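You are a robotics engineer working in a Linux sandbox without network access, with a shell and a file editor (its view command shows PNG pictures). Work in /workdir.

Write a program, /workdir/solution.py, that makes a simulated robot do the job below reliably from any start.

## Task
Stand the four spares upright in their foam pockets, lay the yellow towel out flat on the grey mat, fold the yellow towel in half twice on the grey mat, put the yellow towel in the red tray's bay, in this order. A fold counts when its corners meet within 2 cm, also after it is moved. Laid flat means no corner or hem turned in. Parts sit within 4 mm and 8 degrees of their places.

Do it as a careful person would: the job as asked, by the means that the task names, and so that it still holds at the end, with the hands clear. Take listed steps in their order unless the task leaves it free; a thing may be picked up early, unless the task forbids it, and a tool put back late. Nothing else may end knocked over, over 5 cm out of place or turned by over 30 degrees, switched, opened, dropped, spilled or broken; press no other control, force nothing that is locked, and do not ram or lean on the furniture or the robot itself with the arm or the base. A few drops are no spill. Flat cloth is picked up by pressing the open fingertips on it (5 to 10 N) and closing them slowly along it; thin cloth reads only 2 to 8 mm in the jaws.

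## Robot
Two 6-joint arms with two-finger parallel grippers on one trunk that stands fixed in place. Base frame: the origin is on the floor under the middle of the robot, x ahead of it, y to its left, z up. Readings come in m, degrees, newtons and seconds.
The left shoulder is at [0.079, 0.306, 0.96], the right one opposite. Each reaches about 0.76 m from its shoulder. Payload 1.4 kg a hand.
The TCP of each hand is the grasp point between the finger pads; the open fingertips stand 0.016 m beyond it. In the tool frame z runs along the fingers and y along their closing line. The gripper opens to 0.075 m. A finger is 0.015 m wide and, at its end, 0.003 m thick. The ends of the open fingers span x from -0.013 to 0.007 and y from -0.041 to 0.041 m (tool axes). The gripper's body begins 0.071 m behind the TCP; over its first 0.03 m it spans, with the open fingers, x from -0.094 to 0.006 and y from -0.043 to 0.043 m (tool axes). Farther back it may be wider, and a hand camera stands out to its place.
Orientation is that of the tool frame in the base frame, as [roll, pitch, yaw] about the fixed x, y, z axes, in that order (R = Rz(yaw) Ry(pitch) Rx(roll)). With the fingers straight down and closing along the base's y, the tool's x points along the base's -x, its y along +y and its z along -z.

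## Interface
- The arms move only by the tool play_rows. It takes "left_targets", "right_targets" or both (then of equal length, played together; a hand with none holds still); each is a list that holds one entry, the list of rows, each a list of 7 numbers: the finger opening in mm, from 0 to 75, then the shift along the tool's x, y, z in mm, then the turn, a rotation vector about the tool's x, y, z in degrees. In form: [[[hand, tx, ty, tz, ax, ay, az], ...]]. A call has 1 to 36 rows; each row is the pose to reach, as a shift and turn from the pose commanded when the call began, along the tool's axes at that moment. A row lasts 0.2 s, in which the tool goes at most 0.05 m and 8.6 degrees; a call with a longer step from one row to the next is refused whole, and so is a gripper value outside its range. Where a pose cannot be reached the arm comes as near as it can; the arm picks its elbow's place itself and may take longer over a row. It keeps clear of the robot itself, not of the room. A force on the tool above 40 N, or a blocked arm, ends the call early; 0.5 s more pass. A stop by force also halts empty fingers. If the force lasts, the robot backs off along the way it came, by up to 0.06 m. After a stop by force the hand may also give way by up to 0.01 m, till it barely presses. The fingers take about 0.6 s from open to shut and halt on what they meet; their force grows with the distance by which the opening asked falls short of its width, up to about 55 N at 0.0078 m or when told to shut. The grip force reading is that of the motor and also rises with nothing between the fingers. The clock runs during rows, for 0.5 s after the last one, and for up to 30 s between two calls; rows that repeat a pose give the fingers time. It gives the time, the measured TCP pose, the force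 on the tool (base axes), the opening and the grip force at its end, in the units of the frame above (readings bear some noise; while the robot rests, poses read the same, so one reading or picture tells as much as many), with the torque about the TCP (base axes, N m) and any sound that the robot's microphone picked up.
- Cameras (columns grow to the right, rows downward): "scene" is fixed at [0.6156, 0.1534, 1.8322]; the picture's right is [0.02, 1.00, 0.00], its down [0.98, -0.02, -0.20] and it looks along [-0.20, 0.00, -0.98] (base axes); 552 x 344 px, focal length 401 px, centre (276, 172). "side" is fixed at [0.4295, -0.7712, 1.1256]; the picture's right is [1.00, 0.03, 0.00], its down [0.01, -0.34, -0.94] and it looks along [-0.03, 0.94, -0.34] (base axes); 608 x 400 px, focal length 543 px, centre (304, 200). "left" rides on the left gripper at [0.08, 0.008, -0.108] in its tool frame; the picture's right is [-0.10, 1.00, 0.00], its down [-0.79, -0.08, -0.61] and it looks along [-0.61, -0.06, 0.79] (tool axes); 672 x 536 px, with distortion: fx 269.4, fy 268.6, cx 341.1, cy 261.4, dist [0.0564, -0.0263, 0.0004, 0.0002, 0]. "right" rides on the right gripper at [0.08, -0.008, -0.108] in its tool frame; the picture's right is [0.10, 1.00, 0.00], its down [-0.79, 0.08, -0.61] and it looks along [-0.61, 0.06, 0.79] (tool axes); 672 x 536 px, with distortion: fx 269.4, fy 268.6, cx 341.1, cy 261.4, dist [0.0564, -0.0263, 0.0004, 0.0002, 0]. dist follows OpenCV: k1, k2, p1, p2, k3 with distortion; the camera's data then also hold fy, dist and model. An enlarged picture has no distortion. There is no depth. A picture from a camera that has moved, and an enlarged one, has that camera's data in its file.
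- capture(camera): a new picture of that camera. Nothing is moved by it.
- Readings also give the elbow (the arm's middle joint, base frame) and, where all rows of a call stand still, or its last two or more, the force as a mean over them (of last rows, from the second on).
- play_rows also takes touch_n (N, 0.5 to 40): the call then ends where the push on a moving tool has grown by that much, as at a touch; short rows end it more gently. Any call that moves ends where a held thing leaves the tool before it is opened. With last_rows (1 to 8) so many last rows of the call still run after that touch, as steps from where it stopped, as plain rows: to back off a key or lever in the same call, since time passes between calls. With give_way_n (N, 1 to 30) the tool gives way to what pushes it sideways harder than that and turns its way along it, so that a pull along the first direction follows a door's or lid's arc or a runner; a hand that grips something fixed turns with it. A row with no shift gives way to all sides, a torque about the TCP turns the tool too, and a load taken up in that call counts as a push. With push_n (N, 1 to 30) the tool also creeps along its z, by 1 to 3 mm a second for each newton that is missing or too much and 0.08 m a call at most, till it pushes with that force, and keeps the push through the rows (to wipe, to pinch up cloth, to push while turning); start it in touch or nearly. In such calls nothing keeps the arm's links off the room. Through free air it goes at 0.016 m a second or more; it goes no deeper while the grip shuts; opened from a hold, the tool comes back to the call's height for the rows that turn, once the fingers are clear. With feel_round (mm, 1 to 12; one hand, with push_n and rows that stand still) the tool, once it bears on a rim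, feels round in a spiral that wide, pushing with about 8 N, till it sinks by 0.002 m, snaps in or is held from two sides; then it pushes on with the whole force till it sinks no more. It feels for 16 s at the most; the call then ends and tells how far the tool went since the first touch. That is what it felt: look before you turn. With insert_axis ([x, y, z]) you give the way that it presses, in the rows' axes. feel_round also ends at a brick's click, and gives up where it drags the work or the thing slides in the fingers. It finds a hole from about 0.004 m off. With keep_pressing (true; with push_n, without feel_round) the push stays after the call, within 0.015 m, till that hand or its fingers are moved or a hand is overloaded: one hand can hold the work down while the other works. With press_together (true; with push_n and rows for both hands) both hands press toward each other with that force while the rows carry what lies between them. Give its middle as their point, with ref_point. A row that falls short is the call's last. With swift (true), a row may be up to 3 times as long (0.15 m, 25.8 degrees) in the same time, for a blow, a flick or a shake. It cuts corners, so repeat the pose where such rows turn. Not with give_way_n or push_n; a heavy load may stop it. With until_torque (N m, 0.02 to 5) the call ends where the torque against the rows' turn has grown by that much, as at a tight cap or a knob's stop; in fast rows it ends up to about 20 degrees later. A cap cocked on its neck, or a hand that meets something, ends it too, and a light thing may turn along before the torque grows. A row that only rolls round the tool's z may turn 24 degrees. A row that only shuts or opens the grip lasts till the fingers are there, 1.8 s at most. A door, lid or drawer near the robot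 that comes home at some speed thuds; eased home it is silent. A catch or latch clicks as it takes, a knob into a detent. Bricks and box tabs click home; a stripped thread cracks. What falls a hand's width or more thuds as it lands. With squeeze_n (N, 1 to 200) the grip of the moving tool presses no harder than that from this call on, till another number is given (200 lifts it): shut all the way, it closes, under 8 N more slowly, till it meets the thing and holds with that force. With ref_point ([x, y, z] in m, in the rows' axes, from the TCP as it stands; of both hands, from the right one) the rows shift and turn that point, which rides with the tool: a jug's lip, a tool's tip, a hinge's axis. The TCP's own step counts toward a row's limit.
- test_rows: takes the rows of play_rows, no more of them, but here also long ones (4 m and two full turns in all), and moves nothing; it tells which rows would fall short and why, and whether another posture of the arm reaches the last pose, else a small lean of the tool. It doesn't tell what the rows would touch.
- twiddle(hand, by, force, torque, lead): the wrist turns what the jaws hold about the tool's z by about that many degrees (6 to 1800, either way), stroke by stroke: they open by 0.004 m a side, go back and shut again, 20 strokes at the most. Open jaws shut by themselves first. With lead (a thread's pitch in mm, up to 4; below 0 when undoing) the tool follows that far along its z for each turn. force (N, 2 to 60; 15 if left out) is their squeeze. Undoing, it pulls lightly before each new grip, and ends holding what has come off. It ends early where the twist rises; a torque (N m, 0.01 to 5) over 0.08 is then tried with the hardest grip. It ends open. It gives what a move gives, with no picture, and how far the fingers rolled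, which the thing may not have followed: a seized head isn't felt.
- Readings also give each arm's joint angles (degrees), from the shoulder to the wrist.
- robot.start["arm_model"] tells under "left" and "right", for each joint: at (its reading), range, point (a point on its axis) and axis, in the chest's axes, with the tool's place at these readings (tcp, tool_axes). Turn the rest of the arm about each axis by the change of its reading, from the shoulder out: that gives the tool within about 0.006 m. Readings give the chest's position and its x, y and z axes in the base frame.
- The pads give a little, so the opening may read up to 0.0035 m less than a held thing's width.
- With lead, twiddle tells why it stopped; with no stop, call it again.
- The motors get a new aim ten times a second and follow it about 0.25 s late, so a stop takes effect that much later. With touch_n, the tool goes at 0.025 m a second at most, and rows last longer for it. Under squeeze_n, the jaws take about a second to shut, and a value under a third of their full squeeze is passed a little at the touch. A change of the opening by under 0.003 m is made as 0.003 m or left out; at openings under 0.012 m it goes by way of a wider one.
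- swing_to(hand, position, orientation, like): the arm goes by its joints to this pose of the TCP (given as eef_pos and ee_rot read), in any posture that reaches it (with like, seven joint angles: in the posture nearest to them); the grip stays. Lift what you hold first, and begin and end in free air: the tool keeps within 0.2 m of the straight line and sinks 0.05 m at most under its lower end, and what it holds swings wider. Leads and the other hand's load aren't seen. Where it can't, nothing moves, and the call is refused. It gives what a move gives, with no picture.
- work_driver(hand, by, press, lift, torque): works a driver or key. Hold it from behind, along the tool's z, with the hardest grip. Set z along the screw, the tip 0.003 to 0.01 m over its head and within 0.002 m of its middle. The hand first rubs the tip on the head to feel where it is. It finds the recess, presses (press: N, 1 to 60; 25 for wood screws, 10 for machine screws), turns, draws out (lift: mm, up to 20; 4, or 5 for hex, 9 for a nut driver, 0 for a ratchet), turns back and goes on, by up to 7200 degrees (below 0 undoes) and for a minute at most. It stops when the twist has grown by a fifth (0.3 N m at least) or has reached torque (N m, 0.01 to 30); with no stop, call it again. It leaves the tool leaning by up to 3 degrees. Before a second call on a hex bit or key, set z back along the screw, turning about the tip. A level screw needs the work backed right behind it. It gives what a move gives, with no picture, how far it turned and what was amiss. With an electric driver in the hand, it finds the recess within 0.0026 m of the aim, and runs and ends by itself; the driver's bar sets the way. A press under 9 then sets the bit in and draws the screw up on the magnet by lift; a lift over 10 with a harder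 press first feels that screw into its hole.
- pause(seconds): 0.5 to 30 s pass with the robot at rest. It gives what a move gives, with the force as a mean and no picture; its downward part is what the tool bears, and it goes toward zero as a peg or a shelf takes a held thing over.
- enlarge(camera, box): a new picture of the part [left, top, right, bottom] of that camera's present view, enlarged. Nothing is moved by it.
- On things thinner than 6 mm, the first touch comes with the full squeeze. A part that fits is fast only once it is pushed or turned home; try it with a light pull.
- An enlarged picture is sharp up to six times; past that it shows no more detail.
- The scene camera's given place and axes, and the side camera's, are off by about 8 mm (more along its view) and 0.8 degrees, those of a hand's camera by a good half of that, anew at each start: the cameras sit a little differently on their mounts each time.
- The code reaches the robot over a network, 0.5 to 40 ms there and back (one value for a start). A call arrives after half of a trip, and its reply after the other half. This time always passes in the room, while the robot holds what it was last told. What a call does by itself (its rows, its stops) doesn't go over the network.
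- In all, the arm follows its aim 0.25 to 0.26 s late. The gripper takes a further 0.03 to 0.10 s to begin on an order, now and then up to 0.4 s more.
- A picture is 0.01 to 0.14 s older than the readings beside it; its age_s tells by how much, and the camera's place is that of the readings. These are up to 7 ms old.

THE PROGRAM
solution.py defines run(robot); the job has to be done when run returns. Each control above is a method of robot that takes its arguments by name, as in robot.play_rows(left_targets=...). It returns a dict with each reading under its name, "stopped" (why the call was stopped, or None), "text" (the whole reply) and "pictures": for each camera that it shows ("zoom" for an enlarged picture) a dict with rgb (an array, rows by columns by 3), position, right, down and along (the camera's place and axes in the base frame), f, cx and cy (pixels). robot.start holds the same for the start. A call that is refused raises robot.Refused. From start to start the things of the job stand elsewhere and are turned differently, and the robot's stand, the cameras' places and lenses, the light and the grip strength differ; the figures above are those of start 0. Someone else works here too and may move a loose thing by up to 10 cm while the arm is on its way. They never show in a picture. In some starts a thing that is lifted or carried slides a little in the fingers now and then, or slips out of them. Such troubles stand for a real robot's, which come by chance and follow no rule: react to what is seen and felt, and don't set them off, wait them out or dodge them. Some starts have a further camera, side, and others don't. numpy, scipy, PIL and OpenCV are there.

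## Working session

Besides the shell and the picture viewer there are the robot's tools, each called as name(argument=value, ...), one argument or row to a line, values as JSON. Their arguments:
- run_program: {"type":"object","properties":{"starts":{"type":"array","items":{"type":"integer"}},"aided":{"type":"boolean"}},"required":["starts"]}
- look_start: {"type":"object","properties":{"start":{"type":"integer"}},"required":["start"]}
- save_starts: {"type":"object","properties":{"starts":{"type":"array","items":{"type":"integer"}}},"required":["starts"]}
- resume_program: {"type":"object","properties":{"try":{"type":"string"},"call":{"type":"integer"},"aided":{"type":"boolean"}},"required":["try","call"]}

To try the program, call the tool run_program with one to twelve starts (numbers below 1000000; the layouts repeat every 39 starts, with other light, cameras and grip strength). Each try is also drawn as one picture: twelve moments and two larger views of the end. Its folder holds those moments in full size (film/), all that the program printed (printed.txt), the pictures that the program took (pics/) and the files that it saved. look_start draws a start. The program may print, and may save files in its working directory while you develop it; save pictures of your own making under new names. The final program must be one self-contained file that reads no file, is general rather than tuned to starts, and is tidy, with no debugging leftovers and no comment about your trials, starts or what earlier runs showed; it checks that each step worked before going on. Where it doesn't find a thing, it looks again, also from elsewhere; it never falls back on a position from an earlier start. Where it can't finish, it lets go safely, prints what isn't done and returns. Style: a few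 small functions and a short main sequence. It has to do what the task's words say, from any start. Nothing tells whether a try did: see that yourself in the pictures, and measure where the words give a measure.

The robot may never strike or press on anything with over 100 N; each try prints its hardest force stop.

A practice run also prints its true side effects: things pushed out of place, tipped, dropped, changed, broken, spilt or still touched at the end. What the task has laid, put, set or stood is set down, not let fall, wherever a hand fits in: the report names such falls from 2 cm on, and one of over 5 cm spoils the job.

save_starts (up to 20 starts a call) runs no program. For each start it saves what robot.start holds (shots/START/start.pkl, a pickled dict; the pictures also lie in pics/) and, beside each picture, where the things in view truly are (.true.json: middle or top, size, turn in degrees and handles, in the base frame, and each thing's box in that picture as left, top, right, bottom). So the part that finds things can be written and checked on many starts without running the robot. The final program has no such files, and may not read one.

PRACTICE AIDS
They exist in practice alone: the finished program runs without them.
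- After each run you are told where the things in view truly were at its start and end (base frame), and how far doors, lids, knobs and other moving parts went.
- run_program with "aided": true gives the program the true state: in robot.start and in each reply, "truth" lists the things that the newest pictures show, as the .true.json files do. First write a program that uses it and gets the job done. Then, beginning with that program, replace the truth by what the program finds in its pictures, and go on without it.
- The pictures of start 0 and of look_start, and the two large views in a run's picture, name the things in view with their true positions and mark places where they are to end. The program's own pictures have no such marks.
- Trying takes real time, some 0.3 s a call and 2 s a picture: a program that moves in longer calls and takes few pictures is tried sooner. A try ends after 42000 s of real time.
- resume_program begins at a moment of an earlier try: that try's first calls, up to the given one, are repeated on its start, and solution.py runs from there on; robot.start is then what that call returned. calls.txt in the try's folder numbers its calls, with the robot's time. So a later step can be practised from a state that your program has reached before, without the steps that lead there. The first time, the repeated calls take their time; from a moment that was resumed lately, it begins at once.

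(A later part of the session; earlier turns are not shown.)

```bash
cd /workdir; cat src/a_base.py src/c_arm.py
```

```text
"""Stands four spares in their foam pockets, then spreads, folds and stows the yellow towel."""
import copy
import functools
import itertools

import cv2
import numpy as np
from scipy import ndimage
from scipy.optimize import lsq_linear
from scipy.spatial.transform import Rotation
import pickle, time  #dbg
LOG = []  #dbg
def note(*words):  #dbg
    if not LOG: LOG.append(open('log.txt', 'a', buffering=1)); np.set_printoptions(precision=4, suppress=True, linewidth=220)  #dbg
    print(*words, file=LOG[0])  #dbg

HANDS = ("left", "right")
SIDE, OTHER = {"left": 1, "right": -1}, {"left": "right", "right": "left"}
X, Y, Z = np.eye(3)

# Sizes in metres.
TABLE, TABLE_SIZE, TABLE_SHIFT = 0.735, (0.58, 1.2), 0.05
MAT_SIZE = (0.45, 0.70)
TRAY_SIZE, TRAY_RIM = (0.36, 0.23), TABLE + 0.030
BAY_SIZE, BAY_SHIFT, BAY_FLOOR = (0.27, 0.224), 0.042, TABLE + 0.004
FOAM_SIZE, FOAM_SHIFT, FOAM_TOP, POCKET_FLOOR = (0.084, 0.224), -0.135, TABLE + 0.020, TABLE + 0.006
BOARD_SIZE, BOARD_TOP = (0.32, 0.13), TABLE + 0.009
DECK_SIZE, DECK_TOP, TRAVEL = (0.35, 0.88), 0.865, 0.91
FINGERTIP = 0.016


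class Trouble(Exception):
    """A step could not be done."""


# ---------------------------------------------------------------- geometry

def norm(v):
    return float(np.linalg.norm(v))


def first(items):
    return items[0]


def unit(v):
    return np.asarray(v, float) / max(norm(v), 1e-9)


def turn(vector):
    return cv2.Rodrigues(np.asarray(vector, float))[0]


def angle_of(R):
    return Rotation.from_matrix(R).as_rotvec()


def aligned(a, b):
    """The least turn that brings direction a to direction b."""
    return turn(unit(np.cross(a, b)) * np.arctan2(norm(np.cross(a, b)), a @ b))


def heading(yaw):
    return np.array([np.cos(yaw), np.sin(yaw), 0.0])


def bearing(v):
    return float(np.arctan2(v[1], v[0]))


def at_height(p, z):
    return np.array([p[0], p[1], z], float)


def tilt(axis):
    return float(np.arccos(np.clip(axis[2], -1, 1)))


def compose(a, b):
    """Pose b, which is given in the frame of pose a, in the base frame."""
    return a[0] + a[1] @ b[0], a[1] @ b[1]


def inverse(pose):
    return -pose[1].T @ pose[0], pose[1].T


def placed(pose, points):
    return pose[0] + points @ pose[1].T


def raised(pose, height):
    return pose[0] + height * Z, pose[1]


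def shifted(pose, change, pivot):
    """A pose moved by change[:3] and turned about the pivot by change[3:]."""
    Q = turn(change[3:])
    return pivot + change[:3] + Q @ (pose[0] - pivot), Q @ pose[1]


def hand_down(closing, pitch=0.0):
    """The tool with its fingers down and closing along a level line, pitched about that line."""
    y = unit(at_height(closing, 0))
    return turn(-y * pitch) @ np.c_[np.cross(y, -Z), y, -Z]


class Rect:
    """A level rectangle; its first axis points along yaw."""

    def __init__(self, centre, yaw, size):
        self.centre, self.yaw, self.size = np.array(centre, float), yaw, np.array(size, float)
        self.axes = turn(Z * yaw)
        self.pose = self.centre, self.axes

    def point(self, a, b, up=0.0):
        return self.centre + self.axes @ [a, b, up]

    def local(self, points):
        return (np.asarray(points) - self.centre) @ self.axes

    def outside(self, points):
        """How far points lie beyond the outline; negative inside."""
        return (np.abs(self.local(points)[..., :2]) - self.size / 2).max(-1)

    def corners(self):
        return np.array([self.point(*self.size * signs / 2) for signs in ((-1, -1), (1, -1), (1, 1), (-1, 1))])


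# ---------------------------------------------------------------- arms

JOINTS = [0, 1, 3, 4, 5, 6]
BACKLASH = np.radians([0.22, 0.0, 0.0, 0.2, 0.0, 0.47])
SLACK = np.radians([0.3, 1.32, 0.95, 0.8, 0.5, 0.5]) + BACKLASH  # how far a joint trails its command
STIFFNESS = np.array([80.0, 80.0, 80.0, 10.0, 10.0, 10.0])       # N m per radian


class Chain:
    """The kinematics of one arm, up to the middle between its fingertips."""

    def __init__(self, start, hand, error=np.zeros(12)):
        model, chest = start["arm_model"][hand], np.array(start["chest position"])
        points, axes = np.array(model["point"])[JOINTS] + chest, np.array(model["axis"])[JOINTS]
        tool = Rotation.from_matrix(np.transpose(model["tool_axes"])).as_matrix()
        self.home = np.radians(model["at"])[JOINTS] - error[:6]
        self.range = np.radians(model["range"])[JOINTS].T
        self.safe = self.range + np.radians([[1, 1, 20, 1, 1, 1], [-1] * 6])
        self.easy = self.range + np.radians([[4, 4, 30, 4, 4, 4], [-4] * 6])
        self.tip = shifted((model["tcp"] + chest + FINGERTIP * tool[:, 2], tool), error[6:], points[0])
        self.points = np.array([shifted((p, tool), error[6:], points[0])[0] for p in points])
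        self.axes = np.array([turn(error[9:]) @ unit(a) for a in axes])

    def pose(self, q):
        """The fingertip pose at these joint angles, and its Jacobian."""
        R, t, points, axes = np.eye(3), np.zeros(3), [], []
        for point, axis, angle in zip(self.points, self.axes, q - self.home):
            points.append(R @ point + t)
            axes.append(R @ axis)
            R = R @ turn(axis * angle)
            t = points[-1] - R @ point
        p = R @ self.tip[0] + t
        return (p, R @ self.tip[1]), np.c_[np.cross(axes, p - points), axes].T

    def solve(self, goal, q=None, limits=None):
        """Joint angles that reach the goal's position and, as nearly as the arm can, its orientation."""
        low, high = self.easy if limits is None else limits
        q = np.clip(self.guess(goal) if q is None else q, low, high)
        for weights in np.repeat([[1.0, 0.02], [1.0, 0.007]], 3, axis=1):
            for _ in range(30):
                (p, R), J = self.pose(q)
                error = np.r_[weights * np.r_[goal[0] - p, angle_of(goal[1] @ R.T)], np.zeros(6)]
                slopes = np.r_[J * weights[:, None], 0.07 * weights[3] * np.eye(6)]
                step = lsq_linear(slopes, error, (low - q, high - q), "bvls").x
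                q = q + step * min(1, 0.3 / (np.abs(step).max() + 1e-9))
                if np.abs(step).max() < 3e-4:
                    break
        return q

    def guess(self, goal):
        q = np.radians([0.0, 45, 80, 50, 90, 0])
        q[0] = bearing(goal[0] - self.points[0]) * self.axes[0, 2]
        (_, R), J = self.pose(q)
        q[5] = angle_of(goal[1] @ R.T) @ J[3:, 5]
        return q


class Arm:
    """One arm: its readings, what it was last told, and what its camera has shown of its errors."""

    def __init__(self, start, hand):
        self.start, self.hand = start, hand
        self.stated = self.true = Chain(start, hand)
        self.base = self.stated.points[0]
        # Errors of the six joints, of the base's pose and of the camera's mount.
        self.error = np.zeros(18)
        self.doubt = spread([0.015] + [0.035] * 5, [0.015, 0.015, 0.004], [0.004, 0.004, 0.012],
                            [0.005] * 3, [0.006] * 3)
        self.play, self.strain, self.sag = np.zeros(6), np.zeros(6), np.radians([0, -0.22, -0.25, 0, 0, 0])
        self.read(start)
        self.command, self.aim, self.q_seen = self.reading, self.pose, self.q
        self.opening, self.grey = 0.075, None

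    def read(self, reply):
        R = Rotation.from_euler("xyz", reply[self.hand + "_ee_rot"], degrees=True).as_matrix()
        self.reading = reply[self.hand + "_eef_pos"] + FINGERTIP * R[:, 2], R
        self.angles = [float(angle) for angle in reply[self.hand + "_joint angles"]]
        self.q = self.stated.solve(self.reading, np.radians(self.angles)[JOINTS], self.stated.range) - self.play
        self.pose = self.true.pose(self.q)[0]
        self.width, self.squeeze = reply[self.hand + "_grip_width"], reply[self.hand + "_gripper_force"]
        self.force = np.array(reply[self.hand + "_force"])

    def nearest(self, goal):
        """The pose that the arm would take for this goal."""
        return self.true.pose(self.true.solve(goal))[0]

    def reaches(self, goal, slant=0.02):
        p, R = self.nearest(goal)
        return norm(p - goal[0]) < 0.002 and norm(angle_of(R @ goal[1].T)) < slant

    def commands(self, path, forces):
        """Poses to command so that the soft joints follow the path and press with these forces."""
        lag = self.stated.solve(self.command, self.q, self.stated.range) - self.q - self.strain - self.sag
        lag = np.clip(lag, -1.6 * SLACK, 1.6 * SLACK)
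        low, high, poses = np.minimum(-SLACK, lag), np.maximum(SLACK, lag), []
        for before, q, force in zip([self.q] + path, path, forces):
            lag = np.clip(lag + 12 * (q - before), low, high)
            self.strain = self.true.pose(q)[1][:3].T @ force / STIFFNESS
            told = np.clip(q + lag + self.strain + self.sag, *(self.stated.range + [[0.01], [-0.01]]))
            poses.append(self.stated.pose(told)[0])
        self.lag, self.play = lag, BACKLASH * np.clip(lag / SLACK, -1, 1)
        return poses

    def row(self, pose, opening):
        (p0, R0), (p, R) = self.command, pose
        shift = R0.T @ (p - p0 - FINGERTIP * (R - R0)[:, 2])
        return np.r_[opening * 1000, shift * 1000, np.degrees(angle_of(R0.T @ R))].tolist()

    def camera(self, picture):
        """The camera's believed pose, and how it depends on the errors."""
        (eye, axes), (p, R) = View.stated_pose(picture), self.reading
        mount = R.T @ (eye - p), R.T @ axes
        mount = shifted(mount, self.error[12:], mount[0])
        (p, R), J = self.true.pose(self.q)
        eye = p + R @ mount[0]
        slopes = np.c_[lever(eye - p) @ J, lever(eye - self.base), np.kron(np.eye(2), R)]
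        return (eye, R @ mount[1]), slopes

    def finger_offset(self, pictures):
        """How far from their stated place, in tool axes, the pictures show the ends of the open fingers."""
        view, (p, R) = View(pictures[-1]), self.reading
        light = cv2.GaussianBlur(np.float32([picture["rgb"] for picture in pictures]).max((0, 3)), (0, 0), 0.5)
        ends = np.array([p + R @ [0.007, side * (self.width / 2 + 0.0015), 0] for side in (-1, 1)])
        patch, found = np.stack(np.meshgrid(np.arange(-30, 30, 0.25), np.arange(-26, 36, 0.25)), -1), []
        for pixel in view.project(ends):
            values = view.sample(light, pixel + patch)
            blobs = ndimage.label(values < np.percentile(values, [4, 50]).mean())[0]
            rows, columns = np.nonzero(blobs == np.bincount(blobs[-1], blobs[-1] > 0).argmax())
            found.append(pixel + [patch[0, columns[rows < rows.min() + 6], 0].mean(), patch[rows.min(), 0, 1]])
        a, b = view.rays(found)
        depths = np.linalg.lstsq(np.c_[-a, b], ends[1] - ends[0], rcond=None)[0]
        return R.T @ (view.pose[0] + np.c_[a, b] @ depths / 2 - ends.mean(0))

    def learn_fingers(self, offset):
        slopes = np.c_[np.zeros((3, 12)), -lever(np.array([-0.075, 0, 0.124]))[:3]]
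        left_over = spread([0.0006] * 3)
        self.learn(slopes, slopes @ self.doubt @ slopes.T + left_over, offset - slopes @ self.error, left_over)

    def learn(self, slopes, prior, change, left_over):
        """Kalman update from a fit that began with this prior and ended at change with left_over doubt."""
        gain = self.doubt @ slopes.T @ np.linalg.inv(prior)
        self.error = self.error + gain @ change
        self.doubt = self.doubt - gain @ (prior - left_over) @ gain.T
        self.true = Chain(self.start, self.hand, self.error[:12])
        self.pose = self.true.pose(self.q)[0]


def lever(arm):
    """How a small shift and turn about a pivot move a point at this distance from it."""
    return np.block([[np.eye(3), np.cross(np.eye(3), arm).T], [np.zeros((3, 3)), np.eye(3)]])


def between(a, b, share):
    return a[0] + (b[0] - a[0]) * share, a[1] @ turn(angle_of(a[1].T @ b[1]) * share)


def around(base, a, b, share):
    """A point on the way from a to b, which is straight except where it would pass close to the base."""
    p = a + (b - a) * share
    out, least = at_height(p - base, 0), min(0.22, norm((a - base)[:2]), norm((b - base)[:2]))
    return p + unit(out) * max(0.0, least - norm(out))


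def rows_needed(a, b):
    return max(norm(b[0] - a[0]) / 0.046, norm(angle_of(a[1].T @ b[1])) / 0.146)


class Rig:
    """The robot: moves both arms in the frame of the bench, and takes located pictures."""

    def __init__(self, robot):
        self.robot, self.t = robot, 0.0
        self.arm = {hand: Arm(robot.start, hand) for hand in HANDS}
        self.scene = robot.start["pictures"]["scene"]
        self.bench, self.terrain, self.spares, self.missed = None, None, make_spares(), []

    def call(self, control, **arguments):
        reply = getattr(self.robot, control)(**arguments)
        if "left_eef_pos" in reply:
            for arm in self.arm.values():
                arm.read(reply)
                if reply.get("stopped"):
                    arm.command, arm.strain = arm.reading, np.zeros(6)
        self.last = reply  #dbg
        self.t = reply.get("t", self.t)
        if "truth" in reply: self.truth = {**getattr(self, "truth", {}), **{t["name"]: t for t in reply["truth"]}}  #dbg
        return reply

    def play(self, paths, openings=None, forces=None, **options):
        """Follows joint paths of equal length; returns why that was stopped, if it was."""
        count = len(next(iter(paths.values())))
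        plans, rows = {}, {hand: [] for hand in paths}
        for hand, path in paths.items():
            arm = self.arm[hand]
            push = np.broadcast_to((forces or {}).get(hand, 0.0), (count, 3))
            plans[hand] = [arm.command] + arm.commands(path, push)
            arm.aim = arm.true.pose(path[-1])[0]
        for i in range(count):
            parts = int(max(rows_needed(*plan[i:i + 2]) for plan in plans.values())) + 1
            for hand, plan in plans.items():
                opening = openings[hand][i] if openings else self.arm[hand].opening
                rows[hand] += [(between(*plan[i:i + 2], (k + 1) / parts), opening) for k in range(parts)]
        while rows[hand]:
            turned = [max(norm(self.arm[h].row(*rows[h][k])[4:]) for h in rows) for k in range(len(rows[hand]))]
            length = min(36, np.argmax(np.r_[turned, 180] > 165))
            batch, rows = {h: r[:length] for h, r in rows.items()}, {h: r[length:] for h, r in rows.items()}
            targets = {hand + "_targets": [[self.arm[hand].row(*r) for r in batch[hand]]] for hand in batch}
            reply = self.call("play_rows", **targets, **options)
            for hand in batch:
                arm = self.arm[hand]
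                arm.command, arm.opening = arm.command if reply["stopped"] else batch[hand][-1][0], batch[hand][-1][1]
                if not reply["stopped"] and any(key.startswith(hand + " hand out of reach") for key in reply):
                    arm.command, arm.strain = arm.stated.pose(arm.q + arm.lag + arm.sag)[0], np.zeros(6)
                    note("SHORT", hand, [v for k, v in reply.items() if "out of reach" in k])  #dbg
            if reply["stopped"]:
                note("STOP", reply["stopped"][:110])  #dbg
                break
        for hand in paths: a = self.arm[hand]; note(f"   t={reply['t']} {hand} p={a.pose[0]} e={np.round((a.pose[0] - a.aim[0]) * 1000, 1)} r={np.degrees(angle_of(a.pose[1] @ a.aim[1].T)).round(1)} tilt={np.degrees(tilt(-a.pose[1][:, 2])):.0f} F={a.force} w={a.width} g={a.squeeze} dq={np.degrees(a.q - paths[hand][-1]).round(1)}")  #dbg
        return reply["stopped"]

    def move(self, ways, step=0.04, swing=False, opening=None, **options):
        """Takes each hand through its poses: along straight lines, or round its base with swing."""
        ways = {hand: way if isinstance(way, list) else [way] for hand, way in ways.items()}
        paths = {hand: [self.arm[hand].q] for hand in ways}
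        legs = list(zip(*ways.values()))
        for goals in legs:
            ends = {}
            for hand, goal in zip(ways, goals):
                chain = self.arm[hand].true
                ends[hand] = [(q, chain.pose(q)[0]) for q in (paths[hand][-1], chain.solve(goal))]
            length = max(max(norm(b[0] - a[0]) / step, np.abs(q1 - q0).max() / 0.14)
                         for (q0, a), (q1, b) in ends.values())
            shares = np.linspace(0, 1, int(length) + 2)[1:]
            if goals is legs[-1] and length * step > 0.012:
                shares = np.r_[shares[:-1], 1 - shares[0] * np.array([0.4, 0.12, 0])]
            for hand, ((q0, a), (q1, b)) in ends.items():
                chain = self.arm[hand].true
                for share in shares:
                    q, p = q0 + (q1 - q0) * share, a[0] + (b[0] - a[0]) * share
                    if swing:
                        p = around(self.arm[hand].base, a[0], b[0], share)
                    paths[hand].append(chain.solve((p, chain.pose(q)[0][1]), q, chain.safe))
        for hand in ways if opening is not None else ():
            self.arm[hand].opening = opening
        return self.play({hand: path[1:] for hand, path in paths.items()}, **options)

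    def travel(self, goals, height=TRAVEL, **options):
        """Goes up to a safe height, across, and down to the goals."""
        ways = {}
        for hand, (p, R) in goals.items():
            here, turned = self.arm[hand].pose
            ways[hand] = [(at_height(here, max(here[2], height)), turned), (at_height(p, max(p[2], height)), R), (p, R)]
        legs = [k for k in range(3) if k == 1 or any(
            norm(way[k][0] - (way[1][0] if k else self.arm[hand].pose[0])) > 0.005 for hand, way in ways.items())]
        return self.move({hand: [way[k] for k in legs] for hand, way in ways.items()}, 0.045, swing=True, **options)

    def settle(self, goals, tolerance=0.0015, tries=2):
        """Repeats the move until the hands have got there."""
        for _ in range(tries):
            off = {hand: goal for hand, goal in goals.items() if norm(self.arm[hand].pose[0] - goal[0]) > tolerance}
            if not off:
                return
            self.move(off)

    def lift(self, hands, height, **options):
        return self.move({h: (self.arm[h].pose[0] + height * Z, self.arm[h].aim[1]) for h in hands}, **options)

    def grip(self, hands, opening, **options):
        targets = {hand + "_targets": [[[opening * 1000] + [0.0] * 6]] for hand in hands}
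        self.call("play_rows", **targets, **options)
        for hand in hands:
            self.arm[hand].opening = opening
        note("   grip", self.t, [(self.arm[h].width, self.arm[h].squeeze) for h in hands], self.last["stopped"])  #dbg

    def park(self, hands=HANDS):
        """Swings the hands aside, out of the scene camera's view of the bench."""
        ways = {}
        for hand in hands:
            out = heading({"left": 1.33, "right": -0.26}[hand])
            goal = at_height(self.arm[hand].base + 0.22 * out, 0.98)
            if norm(self.arm[hand].pose[0] - goal) > 0.02:
                ways[hand] = goal, hand_down(np.cross(Z, out))
        if ways:
            self.travel(ways)

    def look(self, hand):
        """A picture from a hand, located on the bench by its edges; this also corrects the arm's model."""
        arm = self.arm[hand]
        picture = self.call("capture", camera=hand)["pictures"][hand]
        drift = min(1.0, np.abs(arm.q - arm.q_seen).max() / 0.5)
        arm.doubt, arm.q_seen = arm.doubt + drift * spread([0.004] * 6, [0.001] * 3, [0] * 9), arm.q
        pose, slopes = arm.camera(picture)
        prior = slopes @ arm.doubt @ slopes.T + spread([0.0005] * 3, [0.002] * 3)
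        view, edges = View(picture, pose), self.bench.edges(pose[0])
        arm.grey = view.classify(view.find_grey(self.bench.mat.centre, 0.42) if arm.grey is None else arm.grey).grey
        reaches = (48, 32, 20, 12, 6, 3) if np.trace(prior[3:, 3:]) > 0.03 ** 2 else (16, 10, 6, 3)
        change, left_over, agreeing = fit_edges(view, lambda x: (shifted(pose, x, pose[0]), edges), prior, reaches)
        before = arm.pose  #dbg
        if len(agreeing) >= 20:
            arm.learn(slopes, prior, change, left_over)
            view.pose = shifted(pose, change, pose[0])
        note("   look", hand, len(agreeing), "d", ((arm.pose[0] - before[0]) * 1000).round(1), np.degrees(change[3:]).round(1), "sd", (np.sqrt(np.diag(left_over))[:3] * 1000).round(1))  #dbg
        self.keep(picture, view, hand)  #dbg
        return view

    def get_bearings(self):
        """Finds the bench, and from above it where each hand and its fingertips truly are."""
        self.park()
        self.bench = Bench(self.call("capture", camera="scene")["pictures"]["scene"])
        pictures = {hand: [] for hand in HANDS}
        for ahead, aside, up, twist in ((-0.1, 0.16, 0.2, 0.3), (-0.05, 0.15, 0.13, -0.3), (-0.08, 0.15, 0.11, 0.1)):
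            middle = self.bench.mat.centre + [ahead, -0.03, up]
            self.move({h: (middle + SIDE[h] * aside * Y, hand_down(heading(np.pi / 2 - SIDE[h] * twist)))
                       for h in HANDS}, 0.045, swing=True, opening=0.075)
            for hand in HANDS:
                pictures[hand].append(self.look(hand).picture)
        for hand, arm in self.arm.items():
            arm.learn_fingers(arm.finger_offset(pictures[hand]))
            note("FINGERS", hand, (arm.finger_offset(pictures[hand]) * 1000).round(1))  #dbg

    def enlarge(self, camera, view, centre, radius):
        """An enlarged picture of what a camera, located by this view, sees around a point."""
        pixels = view.project(centre + radius * np.r_[view.pose[1].T[:2], -view.pose[1].T[:2]])
        box = np.clip([pixels.min(0), pixels.max(0)], 0, view.limit + 1).round().astype(int)
        if (box[1] - box[0]).min() < 10:
            raise Trouble("a place is out of the camera's view")
        picture = self.call("enlarge", camera=camera, box=box.ravel().tolist())["pictures"]["zoom"]
        pose = view.pose[0], view.pose[1] @ View.stated_pose(view.picture)[1].T @ View.stated_pose(picture)[1]
        closer = View(picture, pose).classify(self.bench.grey if camera == "scene" else view.grey)
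        self.keep(picture, closer, "zoom" if camera == "scene" else "near")  #dbg
        return closer

    def overview(self, centre, radius):
        return self.enlarge("scene", View(self.scene, self.bench.eye), centre, radius)

    def keep(self, picture, view, tag):  #dbg
        self.kept = getattr(self, "kept", 0) + 1  #dbg
        pickle.dump(dict(picture=picture, pose=view.pose, grey=view.grey, spares={s.name: s.pose for s in self.spares}, bench=dict(eye=self.bench.eye, **{n: (r.centre, r.yaw, r.size) for n, r in vars(self.bench).items() if isinstance(r, Rect)}), t=self.t, truth=getattr(self, "truth", None), arms={h: dict(pose=a.pose, reading=a.reading, width=a.width, error=a.error) for h, a in self.arm.items()}), open(f"v{self.kept:03d}_{tag}.pkl", "wb"))  #dbg
        note("   view", self.kept, tag)  #dbg
```

```bash
cd /workdir; cat src/h_outline.py src/j_towel.py; cat solution.py; cat dev/fl2.py dev/show.py dev/zoomv.py dev/ctx.sh dev/lg.sh
```

```text
# ---------------------------------------------------------------- the towel's outline

TOWEL_SIZE = (0.275, 0.37)
LAYER = 0.003


class Corner:
    """A point of the outline, the two edges that leave it, and how far it is from a crisp right angle."""

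    def __init__(self, point, edges, flaw):
        self.point, self.edges, self.flaw = point, edges, flaw
        self.inward = unit(edges[0] + edges[1])


class Outline:
    """The outline of the towel in a view, as points every 2 mm, anticlockwise."""

    def __init__(self, view, height=TABLE + LAYER):
        mask = cv2.morphologyEx((view.classes == YELLOW).astype(np.uint8), cv2.MORPH_OPEN, np.ones((3, 3)))
        mask = cv2.resize(cv2.GaussianBlur(mask * 255, (0, 0), 0.7), None, fx=3, fy=3)
        contours = cv2.findContours((mask > 128).astype(np.uint8), cv2.RETR_EXTERNAL, cv2.CHAIN_APPROX_NONE)[0]
        if not contours:
            raise Trouble("the towel is not in view")
        pixels = (max(contours, key=cv2.contourArea)[:, 0] - 1) / 3
        ring = ndimage.gaussian_filter1d(view.on_level(pixels, height), 2, axis=0, mode="wrap")
        area = np.cross(ring, np.roll(ring, -1, 0))[:, 2].sum() / 2
        ring, self.area = ring[::int(np.sign(area))], abs(area)
        way = np.r_[0, np.cumsum(np.linalg.norm(np.diff(ring, axis=0), axis=1))]
        self.points = np.transpose([np.interp(np.arange(0, way[-1], 0.002), way, c) for c in ring.T])
        self.view, self.centre = view, self.points.mean(0)

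    def corners(self):
        """The outline's jutting points, the crispest first."""
        def edge(sign):
            near, middle, far = (np.roll(self.points, -sign * k, 0) for k in (3, 11, 20))
            along = (far - near) / np.linalg.norm(far - near, axis=1, keepdims=True).clip(1e-6)
            return along, sum(np.abs(np.cross(along, p - near)[:, 2]) for p in (middle, self.points))

        (ahead, bend_ahead), (behind, bend_behind) = edge(1), edge(-1)
        angle = np.arctan2(np.cross(ahead, behind)[:, 2], (ahead * behind).sum(1)) % (2 * np.pi)
        flaw = np.abs(angle - np.pi / 2) / 0.3 + (bend_ahead + bend_behind) / 0.006
        best = (flaw == ndimage.minimum_filter1d(flaw, 21, mode="wrap")) & (angle < 2.6)
        found = [Corner(self.points[i], (ahead[i], behind[i]), flaw[i]) for i in np.flatnonzero(best)]
        return sorted(found, key=lambda corner: corner.flaw)

    def bulk(self, point):
        """How much of the ground round a point the towel covers."""
        near = level_grid(point, (0.2, 0.2), 0.005)
        near = near[np.linalg.norm(near - point, axis=2) < 0.1]
        return np.mean(self.view.classes_at(self.view.project(near)) == YELLOW)

    def tip(self, outward):
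        return self.points[(self.points @ outward).argmax()]

    def nearest(self, point):
        return self.points[np.linalg.norm(self.points - point, axis=1).argmin()]

    def box(self):
        """The smallest rectangle round the outline, with its first axis nearest to x."""
        centre, size, degrees = cv2.minAreaRect(self.points[:, :2].astype(np.float32) * 1000)
        quarters = round(degrees / 90)
        size = np.roll(size, quarters) / 1000
        return Rect([*np.divide(centre, 1000), self.centre[2]], np.radians(degrees - 90 * quarters), size)

    def exposure(self, corner, edge):
        """How much of the hem that leaves a corner along this edge can be followed in the picture, from 0 to 1."""
        along, aside = np.arange(0.02, 0.2, 0.002), np.arange(-22, 23) * 0.001
        grid = corner.point + along[:, None, None] * edge + aside[None, :, None] * np.cross(Z, edge)
        tone = self.view.sample(self.view.tone, self.view.project(grid))
        shade = ndimage.gaussian_filter(tone[..., 2] + 0.3 * tone[..., 1], (2.5, 0.5))
        line, step = np.abs(shade - ndimage.median_filter(shade, (1, 13))), np.abs(np.gradient(shade, axis=1))
        total = -300 * np.abs(aside)
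        for i, evidence in enumerate(np.minimum(np.maximum(line, 2 * step) / 0.07, 1)):
            total = evidence + (np.maximum(total, ndimage.maximum_filter1d(total, 3) - 0.3) if i % 2 else total)
        return total.max() / len(along)


# ---------------------------------------------------------------- spreading the towel

DIAGONAL = norm(TOWEL_SIZE)


def take_any_corner(rig, outline):
    """Takes the crisp corner that juts out most and has not just been missed; returns the hand."""
    tried = rig.missed
    for corner in sorted(outline.corners()[:8], key=lambda c: c.flaw + 20 * outline.bulk(c.point)):
        if all(norm(corner.point - point) > 0.02 for point in tried):
            pinch = min((corner_pinch(rig, hand, corner) for hand in HANDS), key=lambda way: way.cost)
            if pinch.cost < np.inf:
                tried.append(corner.point)
                take(rig, pinch)
                tried.clear()
                return pinch.hand
    tried.clear()
    raise Trouble("no corner of the towel can be reached")


def take_second_corner(rig, holder, choose, outline=None):
    """While one hand holds the towel, the other takes the corner that choose finds; tells whether it did."""
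    for _ in range(2):
        corner = choose(outline or see_towel(rig, [OTHER[holder]]))
        pinch, outline = corner and corner_pinch(rig, OTHER[holder], corner), None
        if not pinch or pinch.cost == np.inf:
            break
        try:
            take(rig, pinch)
            return True
        except Trouble as trouble:
            note("TROUBLE", trouble)  #dbg
            check_hold(rig, [holder])
    note("TROUBLE no second corner")  #dbg
    return False


def take_lowest_corner(rig, holder):
    """Hangs the towel from one hand, trails its lowest corner on the mat, and takes that with the other."""
    arm, way = rig.arm[holder], unit([0.22, 0.26 * SIDE[holder], 0])
    start = work_centre(rig) - 0.09 * X - 0.14 * SIDE[holder] * Y
    start[1] += SIDE[holder] * max(0.0, norm((start - arm.base)[:2]) - 0.62) * 1.2
    R = hand_down(way * SIDE[holder])

    def lowest(outline):
        return min(outline.corners(), key=lambda corner: corner.point @ way + 0.015 * min(corner.flaw, 4))

    rig.park([OTHER[holder]])
    for length in (DIAGONAL, 0.37):
        rise = [(at_height(arm.pose[0], max(arm.pose[0][2], TABLE + 0.15)), arm.aim[1]),
                (at_height(work_centre(rig), TABLE + 0.35), R), (start + (length + 0.015) * Z, R)]
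        carry(rig, {holder: rise}, step=0.04)
        trail = ((0.08, 0.04), (0.2, 0.13), (0.36, 0.31))
        carry(rig, {holder: [(start + ahead * way + (length - down) * Z, R) for ahead, down in trail]})
        outline = see_towel(rig, [])
        note("trail", round(length, 2), round((arm.pose[0] - lowest(outline).point) @ way, 3), round(lowest(outline).flaw, 1))  #dbg
        if (arm.pose[0] - lowest(outline).point) @ way > 0.24:
            break
    return take_second_corner(rig, holder, lowest, outline)


def long_hem(outline, end):
    """The corner whose long hem runs to this end of the towel's diagonal, with that hem's exposure."""
    found = []
    for corner in outline.corners():
        line = at_height(end - corner.point, 0)
        edge = max(corner.edges, key=lambda e: e @ line)
        if corner.flaw < 3.5 and 0.26 < norm(line) < 0.41 and edge @ unit(line) > 0.86 and line[0] > 0.07:
            found.append((outline.exposure(corner, edge), corner))
    note("hems", end, [(round(float(s), 2), c.point[:2].round(3).tolist()) for s, c in found])  #dbg
    return max(found, key=first, default=(0.7, None))


def take_upper_flap(rig, line):
    """Lays down the towel that hangs by its diagonal, and changes one grip for the corner of the upper flap.

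    Returns the hand that kept its grip, and whether the other has the corner."""
    line.lay(0.2, 0.055, lean=0.35)
    outline = see_towel(rig, [])
    holder = max(HANDS, key=lambda hand: long_hem(outline, rig.arm[hand].pose[0])[0])
    rig.grip([OTHER[holder]], 0.03)
    return holder, take_second_corner(rig, holder, lambda seen: long_hem(seen, rig.arm[holder].pose[0])[1])


def take_long_side(rig, outline):
    """Takes both ends of a long side if the towel lies nearly open; tells whether it did."""
    corners, pairs = outline.corners() if outline.area > 0.65 * np.prod(TOWEL_SIZE) else [], []
    for a, b in itertools.permutations(corners, 2):
        line = a.point - b.point
        if line[1] > 0.15 and -0.07 < norm(line) - TOWEL_SIZE[1] < 0.02:
            along = {"left": max(a.edges, key=lambda e: -e @ line), "right": max(b.edges, key=lambda e: e @ line)}
            if min(-along["left"] @ unit(line), along["right"] @ unit(line)) > 0.88:
                pinches = [hem_pinch(rig, hand, corner, along[hand], camera=-along[hand])
                           for hand, corner in zip(HANDS, (a, b))]
                pairs.append((a.flaw + b.flaw + 3 * sum(pinch.cost for pinch in pinches), pinches))
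    cost, pinches = min(pairs, key=first, default=(np.inf, None))
    if cost < 12:
        take(rig, *pinches)
    return cost < 12


class Line:
    """The towel hanging from both hands, pulled taut between them."""

    def __init__(self, rig):
        self.rig, self.centre = rig, work_centre(rig) - TOWEL_SIZE[0] / 2 * X
        line = rig.arm["left"].pose[0] - rig.arm["right"].pose[0]
        square = turn(Z * (np.pi / 2 - bearing(line)))
        closings = {hand: unit(at_height(square @ rig.arm[hand].aim[1][:, 1], 0)) for hand in HANDS}
        self.turns = {hand: hand_down(c[0] * X if abs(c[0]) > 0.42 else c) for hand, c in closings.items()}
        self.span, top = max(0.22, norm(line) - 0.02), TOWEL_SIZE[0] + 0.02
        rising = {hand: (at_height(arm.pose[0], max(arm.pose[0][2], TABLE + 0.12)), arm.aim[1])
                  for hand, arm in rig.arm.items()}
        carry(rig, {hand: [rising[hand], self.pose(hand, -0.02, top)] for hand in HANDS})
        while self.span < DIAGONAL and self.gap() > self.span - 0.011:
            self.span += 0.022
            carry(rig, {hand: self.pose(hand, -0.02, top) for hand in HANDS})
        note("stretch", round(self.span, 3), round(self.gap(), 3), [np.degrees(bearing(R[:, 1])).round() for R in self.turns.values()])  #dbg
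        self.span = self.gap() - 0.003

    def gap(self):
        return norm(self.rig.arm["left"].pose[0] - self.rig.arm["right"].pose[0])

    def pose(self, hand, ahead, height, lean=0.0):
        place = self.centre + [ahead, SIDE[hand] * self.span / 2, height]
        return place, turn(-SIDE[hand] * lean * X) @ self.turns[hand]

    def lay(self, depth, end_height, lean=0.0):
        """Draws the hands away from the robot and down, so that cloth of this depth settles behind them."""
        way = [(-0.05, depth + 0.02), (0.01, depth - 0.015), (0.55 * depth, 0.48 * depth),
               (depth - 0.02, 0.022 + end_height, lean), (depth, end_height, lean)]
        carry(self.rig, {hand: [self.pose(hand, *point) for point in way] for hand in HANDS})


def find_long_side(rig, holder):
    """From a hold anywhere on the towel, works on until the hands hold a long side; returns its line."""
    misses = 0
    for _ in range(6):
        taken = take_lowest_corner(rig, holder)
        line = taken and Line(rig)
        if taken and line.span > 0.39:
            holder, taken = take_upper_flap(rig, line)
            line = taken and Line(rig)
            if taken and 0.29 < line.span < 0.385:
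                return line
        if not taken:
            misses += 1
            if misses == 2:
                break
        elif 0.325 < line.span < 0.385:
            return line
        else:
            rig.grip([holder], 0.03)
            holder = OTHER[holder]
    raise Trouble("no long side of the towel was found")


def spread_towel(rig, outline):
    """Hangs the towel up by a long side and lays it out on the mat."""
    line = Line(rig) if take_long_side(rig, outline) else find_long_side(rig, take_any_corner(rig, outline))
    line.lay(TOWEL_SIZE[0] - 0.02, 0.008)
    let_go(rig, {hand: X for hand in HANDS})


def lies_flat(rig, outline):
    """Whether the towel shows as its full rectangle, with four crisp corners and square to the robot."""
    box, corners = outline.box(), outline.corners()[:4]
    missing = max(min(norm(corner.point - point) for corner in corners) for point in box.corners())
    note("flat?", box.size, round(np.degrees(box.yaw), 1), round(outline.area / np.prod(TOWEL_SIZE), 3), round(missing, 4), [round(float(c.flaw), 1) for c in corners], rig.bench.mat.outside(outline.points).max().round(4), box.centre - work_centre(rig))  #dbg
    return (outline.area > 0.985 * np.prod(TOWEL_SIZE) and missing < 0.017 and corners[-1].flaw < 1.7
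            and abs(box.yaw) < 0.14 and np.abs(box.size - TOWEL_SIZE - 0.006).max() < 0.014)
import glob, traceback
for _f in sorted(glob.glob('/workdir/src/[a-z]_*.py'))+['/workdir/dev/aid.py']: exec(compile(open(_f).read(),_f,'exec'))
def towel_test(rig):
    global LIMIT
    LIMIT=300; P['until']='stow'
    o=put_towel_away(rig)
    if o in (True,False) or not is_folded(o,BUNDLE): return
    note('STEP smooth',rig.t); smooth_corner(rig,'left',o,unit(X+Y)); o=see_towel(rig); is_folded(o,BUNDLE)
    for i in range(2):
        note('STEP stow',rig.t)
        try: stow(rig,o); break
        except Trouble as e:
            note('TROUBLE',e)
            if holds_cloth(rig.arm['right']): return
            o=see_towel(rig)
    o=see_towel(rig); is_folded(o,BUNDLE); note('STOW outside',rig.bench.bay.outside(o.points).max())
    note('STEP smooth',rig.t); smooth_corner(rig,'right',o,unit(X-Y)); o=see_towel(rig); is_folded(o,BUNDLE)
    rig.call('pause',seconds=3); glance(rig,'rest')
def run(robot):
    global LIMIT
    k=which(robot); rig=Rig(robot)
    try:
        rig.get_bearings()
        if k in (4,13,14):
            LIMIT=290; note('SPARES',stand_spares(rig))
        else:
            survey(rig); towel_test(rig)
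    except Exception: note('END',traceback.format_exc())
    note('END',rig.t)
import sys,re,ast,numpy as np,itertools
for d in sys.argv[1:]:
    print('==',d); on=False
    for l in open(f'runs/{d}/log.txt'):
        if l.startswith('STEP'):
            on='spread' not in l; print(' ',l.strip()) if on else None
        elif on and l.startswith(('GLANCE','TOWEL')):
            m=re.search(r'\[\[.*?\]\]',l)
            if not m: continue
            C=np.array(ast.literal_eval(m.group(0))); D=sorted(round(float(np.linalg.norm(C[i]-C[j]))) for i,j in itertools.combinations(range(4),2))
            tag=' '.join(l.split()[:3]) if l.startswith('GL') else ' '.join(l.split()[:3])+' '+l[l.index('box'):l.index('at')]
            print('    ',tag.ljust(40),m.group(0).replace(' ','').ljust(64),D[:2] if D[-1]>150 else D[-1],l[m.end():].strip()[:60] if l.startswith('GL') else '')
        elif on and l.startswith(('STOW w','TROUBLE','   beneath','pinch','STOP','   hem','   lean')): print('    ',l.strip()[:110])
import sys,pickle,glob,cv2,numpy as np
sys.path[:0]=['/workdir']
from mont import mont
def show(d,ids,cols=4,size=400,out='v/a.png',gain=True):
    ims=[]
    for f in sorted(glob.glob(d+'/v*.pkl')):
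        n=int(f.split('/v')[-1][:3]); tag=f.split('_')[-1][:-4]
        if n in ids or tag in ids:
            k=pickle.load(open(f,'rb')); im=k['picture']['rgb'][...,::-1].copy()
            if gain: im=np.clip(im*min(3,230/np.percentile(im,99)),0,255).astype(np.uint8)
            im=cv2.resize(im,None,fx=size/im.shape[1],fy=size/im.shape[1],interpolation=cv2.INTER_AREA)
            cv2.putText(im,f"{d.split('start')[-1]}:{n} {tag} t={k['t']}",(3,14),0,0.45,(0,0,255),1); ims.append(im)
    return ims
if __name__=='__main__':
    cols=int(sys.argv[1]); size=int(sys.argv[2]); ims=[]
    for spec in sys.argv[3:]:
        d,ids=spec.split(':'); ids=[int(i) if i.isdigit() else i for i in ids.split(',')]
        ims+=show('runs/'+d,ids,size=size)
    cv2.imwrite('v/a.png',mont(ims,cols))
import sys,pickle,glob,cv2,numpy as np
sys.path[:0]=['/workdir']
from mont import mont
# usage: zoomv.py cols x0,y0,x1,y1 scale run:ids ...
cols=int(sys.argv[1]); x0,y0,x1,y1=map(int,sys.argv[2].split(',')); sc=float(sys.argv[3]); ims=[]
for spec in sys.argv[4:]:
    d,ids=spec.split(':')
    for n in ids.split(','):
        k=pickle.load(open(glob.glob(f'runs/{d}/v{int(n):03d}_*.pkl')[0],'rb')); im=k['picture']['rgb'][...,::-1]
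        im=np.clip(im*min(3,240/np.percentile(im,99)),0,255).astype(np.uint8)[y0:y1,x0:x1]
        im=cv2.resize(im,None,fx=sc,fy=sc,interpolation=cv2.INTER_CUBIC); cv2.putText(im,f"{d.split('start')[-1]}:{n} t={k['t']}",(3,14),0,0.45,(0,0,255),1); ims.append(im)
cv2.imwrite('v/a.png',mont(ims,cols))
# usage: ctx.sh run pattern before after
sed -E 's/np.float64//g; s/, /,/g; s/ +/ /g; s/ dq=.*//' runs/$1/log.txt | grep -v -E "^ (look)" | grep -E -B$3 -A$4 "$2" | cut -c1-175
for d in "$@"; do echo "== $d"; grep -E "^(TOWEL|STOP|SHORT|TROUBLE|END|flat|stretch|STOWED)" runs/$d/log.txt | awk '/^TOWEL/{o=$0; sub(/.*open /,"",o); split(o,a," "); s=s" |"$2"@"int($3)":"a[1]; next} /^stretch/{s=s" span"$3; next} /^flat/{next} {s=s" <"substr($0,1,60)">"} END{print s}'; done
```

```bash
cd /workdir; python3 dev/fl2.py 018_start1 018_start16 018_start9; ls runs/018_start1 | head -80
```

```text
== 018_start1
  STEP fold_away 122.2
     pinch left [-193, 185, 0] [0.9981 0.0624 0.    ] 0.0 True 0.018 pitch 0 lean 7
     pinch right [-173, -162, 0] [0.9981 0.0624 0.    ] 0.0 True 0.018 pitch 0 lean 7
     hem 0.0 0.5
     hem -0.5 0.51
     GLANCE closed 135.0                      [[76,216,12],[-189,202,4],[-166,-176,5],[100,-149,3]]            [265, 267] {'left': ([-185, 186, 4], 0.008), 'right': ([-165, -162, 4],
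     GLANCE drawn 139.4                       [[-44,205,4],[-248,202,144],[-245,-166,141],[-46,-161,3]]        [242, 247] {'left': ([-246, 189, 142], 0.0024), 'right': ([-244, -155, 
     GLANCE arched 143.1                      [[-44,205,4],[-104,212,69],[-71,-161,37],[-47,-161,3]]           [42, 89] {'left': ([-105, 196, 71], 0.0021), 'right': ([-74, -151, 38
     beneath left 3.9
     beneath right -0.9
     GLANCE placed 146.5                      [[-41,206,3],[-59,212,14],[-55,-164,13],[-41,-163,3]]            [17, 22] {'left': ([-57, 197, 14], 0.0021), 'right': ([-56, -151, 15]
     lean [np.float64(28.0), np.float64(15.0)]
     GLANCE let go                            [[-39,207,4],[-55,210,11],[-46,-161,14],[-40,-162,3]]            [13, 18] {}
     TOWEL 38 157.7 box [144. 384.]           [[-39,207,4],[-55,210,11],[-46,-161,14],[-40,-162,3]]            [13, 18] 
  STEP fold_across 157.7
     pinch left [-93, -167, 0] [0.0034 1.     0.    ] 0.14 True 0.024 pitch 8 lean 14
     hem 0.5 0.49
     GLANCE closed 170.2                      [[-41,205,4],[-57,206,11],[-40,-152,26],[-41,-164,3]]            [17, 26] {'left': ([-88, -151, 9], 0.0059)}
     GLANCE arched 176.5                      [[-41,205,4],[-56,206,11],[-44,190,43],[-44,157,50]]             67 {'left': ([-92, 170, 46], 0.0056)}
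     beneath left -5.2
     GLANCE placed 179.1                      [[-41,206,4],[-57,207,10],[-47,203,14],[-63,173,46]]             58 {'left': ([-92, 186, 20], 0.0059)}
     lean [np.float64(41.0)]
     GLANCE let go                            [[-42,207,4],[-58,209,10],[-46,205,12],[-44,189,31]]             33 {}
     TOWEL 45 187.0 box [142. 191.]           [[-42,207,4],[-58,209,10],[-46,205,12],[-44,189,31]]             33 
  STEP smooth 187.0
     GLANCE pressed 197.0                     [[-16,227,4],[-32,230,12],[-21,225,19],[-22,210,28]]             30 {'left': ([-61, 191, 12], 0.0)}
     TOWEL 47 204.2 box [143. 192.]           [[-16,227,4],[-32,230,10],[-20,226,12],[-18,212,27]]             28 
  STEP stow 204.2
     pinch right [-96, 42, 0] [0.0583 0.9983 0.    ] 0.2 True 0.036 pitch 0 lean 29
     hem 5.0 0.4
     GLANCE closed 216.2                      [[-17,226,4],[-32,229,10],[-20,225,12],[-18,208,26]]             30 {'right': ([-89, 72, 8], 0.0178)}
     STOW w 0.0178 {'at3': 0.0, 'tab3': 0.036, 'lean3': 0.2, 'goal3': 0.015}
     GLANCE hanging 226.9                     [[132,-358,45],[134,-350,59],[138,-347,66],[164,-369,93]]        59 {'right': ([117, -329, 226], 0.0098)}
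     GLANCE placed 231.1                      [[123,-367,7],[117,-361,13],[124,-359,18],[102,-386,25]]         36 {'right': ([-40, -332, 26], 0.0095)}
     TOWEL 55 242.8 box [198. 165.]           [[108,-371,7],[103,-365,13],[110,-364,18],[86,-390,25]]          36 
  STEP smooth 242.8
     GLANCE pressed 250.8                     [[108,-371,7],[103,-365,12],[110,-364,18],[83,-384,6]]           36 {'right': ([84, -393, 8], 0.0)}
     TOWEL 58 256.3 box [199. 161.]           [[108,-371,7],[103,-364,13],[109,-364,18],[85,-390,19]]          35 
     GLANCE rest 259.9                        [[108,-371,7],[103,-364,13],[109,-364,18],[85,-390,19]]          35 {}
== 018_start16
  STEP fold_away 126.8
     pinch left [-113, 202, 0] [ 0.9996 -0.0275  0.    ] 0.0 True 0.018 pitch 0 lean 7
     pinch right [-123, -148, 0] [ 0.9996 -0.0275  0.    ] 0.0 True 0.018 pitch 0 lean 7
     hem 0.0 0.5
     hem -1.5 0.53
     GLANCE closed 141.6                      [[146,-170,8],[-118,-165,6],[-107,217,1],[155,201,12]]           [263, 264] {'left': ([-105, 203, 5], 0.0019), 'right': ([-118, -151, 3]
     GLANCE drawn 146.1                       [[11,-166,8],[-185,-170,142],[-192,204,133],[10,201,12]]         [235, 237] {'left': ([-184, 191, 143], 0.0019), 'right': ([-184, -158, 
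     GLANCE arched 149.4                      [[10,-166,8],[-17,-170,37],[-18,204,28],[9,201,12]]              [32, 40] {'left': ([-10, 191, 36], 0.0019), 'right': ([-15, -154, 39]
     beneath left 1.4
     beneath right -0.8
     GLANCE placed 152.1                      [[11,-167,6],[-5,-171,15],[-8,206,7],[11,202,10]]                [19, 20] {'left': ([0, 193, 11], 0.0019), 'right': ([-4, -158, 15], 0
     lean [np.float64(25.0), np.float64(13.0)]
     GLANCE let go                            [[12,-170,6],[9,-165,12],[-1,209,9],[15,206,8]]                  [8, 16] {}
     TOWEL 40 162.9 box [142. 385.]           [[12,-170,6],[9,-165,12],[-1,209,9],[15,206,8]]                  [8, 16] 
  STEP fold_across 162.9
     pinch left [-39, -170, 0] [0.0068 1.     0.    ] 0.0 True 0.024 pitch 0 lean 14
     hem 0.5 0.49
     GLANCE closed 174.9                      [[13,-159,3],[12,-162,11],[0,205,9],[15,202,8]]                  [9, 15] {'left': ([-32, -155, 7], 0.0059)}
     GLANCE arched 181.2                      [[8,152,58],[16,184,50],[0,205,9],[15,202,8]]                    73 {'left': ([-33, 172, 49], 0.0059)}
     beneath left -5.2
     GLANCE placed 183.1                      [[0,185,43],[13,199,24],[1,206,9],[15,203,7]]                    43 {'left': ([-35, 187, 20], 0.0059)}
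     lean [np.float64(40.0)]
     GLANCE let go                            [[10,190,25],[13,204,16],[1,208,9],[15,204,6]]                   26 {}
     TOWEL 47 190.8 box [142. 192.]           [[10,190,25],[13,204,16],[1,208,9],[15,204,6]]                   26 
  STEP smooth 190.8
     GLANCE pressed 200.8                     [[29,209,20],[29,220,16],[19,224,9],[32,220,8]]                  21 {'left': ([-1, 192, 12], 0.0)}
     TOWEL 49 207.6 box [142. 195.]           [[30,209,21],[30,220,15],[19,224,9],[32,221,7]]                  22 
  STEP stow 207.6
     pinch right [-47, 38, 0] [0.054  0.9985 0.    ] 0.34 True 0.036 pitch 8 lean 29
     hem 0.5 0.49
     GLANCE closed 221.1                      [[32,209,22],[29,226,15],[19,226,9],[31,225,6]]                  25 {'right': ([-38, 66, 12], 0.0089)}
     STOW w 0.0085 {'at3': 0.0, 'tab3': 0.036, 'lean3': 0.2, 'goal3': 0.015}
     GLANCE hanging 231.6                     [[134,-377,79],[137,-354,42],[125,-362,40],[120,-367,39]]        44 {'right': ([118, -327, 233], 0.0081)}
     GLANCE placed 235.8                      [[106,-385,20],[127,-360,19],[121,-367,11],[112,-373,8]]         33 {'right': ([-51, -331, 24], 0.0081)}
     TOWEL 57 243.2 box [204. 150.]           [[106,-385,20],[127,-361,19],[121,-367,11],[112,-374,8]]         32 
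  STEP smooth 243.2
     GLANCE pressed 251.4                     [[122,-404,24],[143,-379,21],[139,-385,13],[130,-390,6]]         33 {'right': ([99, -377, 15], 0.0)}
     TOWEL 60 256.8 box [207. 153.]           [[124,-404,19],[145,-378,19],[139,-385,11],[130,-390,7]]         33 
     GLANCE rest 260.5                        [[124,-404,19],[145,-378,19],[139,-385,11],[130,-390,7]]         33 {}
== 018_start9
  STEP fold_away 168.7
     pinch left [-99, 187, 0] [0.9986 0.052  0.    ] 0.0 True 0.018 pitch 0 lean 7
     pinch right [-78, -157, 0] [0.9986 0.052  0.    ] 0.0 True 0.018 pitch 0 lean 7
     hem -0.5 0.51
     hem -1.0 0.52
     GLANCE closed 182.2                      [[188,-158,10],[-73,-168,6],[-95,204,4],[173,207,7]]             [261, 268] {'left': ([-91, 188, 3], 0.0086), 'right': ([-71, -155, 4], 
     GLANCE drawn 186.7                       [[42,-170,10],[-154,-163,141],[-154,201,142],[44,198,7]]         [236, 240] {'left': ([-152, 185, 142], 0.0026), 'right': ([-153, -153, 
     GLANCE arched 190.0                      [[42,-170,10],[18,-165,41],[19,202,37],[44,198,7]]               [39, 40] {'left': ([17, 185, 37], 0.0026), 'right': ([16, -158, 38], 
     beneath left 0.0
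     beneath right -48.1
     GLANCE placed 192.7                      [[47,-171,2],[35,-165,15],[30,202,16],[44,199,7]]                [17, 19] {'left': ([28, 187, 15], 0.0026), 'right': ([33, -154, 15], 
     lean [np.float64(29.0), np.float64(18.0)]
     GLANCE let go                            [[43,-173,7],[41,-169,12],[37,202,9],[45,199,5]]                 [7, 9] {}
     TOWEL 42 203.5 box [139. 379.]           [[43,-173,7],[41,-169,12],[37,202,9],[45,199,5]]                 [7, 9] 
  STEP fold_across 203.5
     pinch left [-10, -174, 0] [-0.0009  1.      0.    ] 0.0 True 0.024 pitch 0 lean 14
     hem 2.0 0.46
     GLANCE closed 216.8                      [[44,-173,8],[43,-165,24],[35,196,10],[44,194,5]]                [10, 18] {'left': ([-8, -160, 12], 0.0038)}
     GLANCE arched 223.6                      [[46,169,41],[45,177,47],[35,196,10],[44,194,5]]                 45 {'left': ([-11, 166, 45], 0.0038)}
     beneath left -7.1
     GLANCE placed 226.1                      [[46,178,24],[44,188,27],[35,197,9],[43,195,3]]                  27 {'left': ([-6, 176, 23], 0.0042)}
     lean [np.float64(41.0)]
     GLANCE let go                            [[47,179,19],[45,194,14],[35,197,9],[43,195,3]]                  24 {}
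     TOWEL 49 234.1 box [144. 190.]           [[47,179,19],[45,194,14],[35,197,9],[43,195,3]]                  24 
  STEP smooth 234.1
     GLANCE pressed 244.5                     [[61,189,18],[53,204,14],[44,207,8],[52,205,3]]                  27 {'left': ([29, 180, 11], 0.0)}
     TOWEL 51 251.8 box [151. 190.]           [[63,190,17],[54,205,15],[44,207,9],[52,205,3]]                  27 
  STEP stow 251.8
     pinch right [-11, 19, 0] [0.0015 1.     0.    ] 0.1 True 0.036 pitch 0 lean 23
     hem 2.5 0.45
     GLANCE closed 263.7                      [[70,167,10],[53,205,16],[44,207,9],[52,204,4]]                  48 {'right': ([-12, 46, 11], 0.0083)}
     STOW w 0.008 {'at3': 0.0, 'tab3': 0.036, 'lean3': 0.2, 'goal3': 0.015}
     GLANCE hanging 274.5                     [[104,-411,96],[121,-377,42],[109,-385,41],[100,-401,44]]        66 {'right': ([114, -328, 226], 0.0077)}
     GLANCE placed 278.7                      [[81,-419,7],[114,-382,18],[105,-387,12],[95,-404,9]]            51 {'right': ([-39, -330, 27], 0.0077)}
     TOWEL 59 285.8 box [206. 156.]           [[78,-419,7],[113,-381,18],[104,-386,12],[94,-403,10]]           53 
  STEP smooth 285.8
     GLANCE pressed 294.2                     [[100,-439,7],[136,-406,19],[128,-411,13],[116,-428,10]]         50 {'right': ([99, -373, 17], 0.0)}
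     TOWEL 62 299.5 box [209. 152.]           [[100,-439,7],[137,-407,18],[128,-411,12],[116,-428,10]]         50 
     GLANCE rest 303.1                        [[100,-439,7],[137,-407,18],[128,-411,12],[116,-428,10]]         50 {}
calls.txt
film
film.png
log.txt
pics
printed.txt
solution.py
v001_left.pkl
v002_right.pkl
v003_left.pkl
v004_right.pkl
v005_left.pkl
v006_right.pkl
v007_zoom.pkl
v008_zoom.pkl
v009_zoom.pkl
v010_zoom.pkl
v011_zoom.pkl
v012_zoom.pkl
v013_zoom.pkl
v014_zoom.pkl
v015_zoom.pkl
v016_zoom.pkl
v017_zoom.pkl
v018_zoom.pkl
v019_right.pkl
v020_zoom.pkl
v021_left.pkl
v022_zoom.pkl
v023_zoom.pkl
v024_right.pkl
v025_zoom.pkl
v026_zoom.pkl
v027_left.pkl
v028_right.pkl
v029_left.pkl
v030_right.pkl
v031_left.pkl
v032_right.pkl
v033_zoom.pkl
v034_left.pkl
v035_right.pkl
v036_left.pkl
v037_right.pkl
v038_zoom.pkl
v039_zoom.pkl
v040_left.pkl
v041_left.pkl
v042_left.pkl
v043_left.pkl
v044_left.pkl
v045_zoom.pkl
v046_zoom.pkl
v047_zoom.pkl
v048_right.pkl
v049_right.pkl
v050_right.pkl
v051_right.pkl
v052_right.pkl
v053_zoom.pkl
v054_zoom.pkl
v055_zoom.pkl
v056_zoom.pkl
v057_zoom.pkl
v058_zoom.pkl
```

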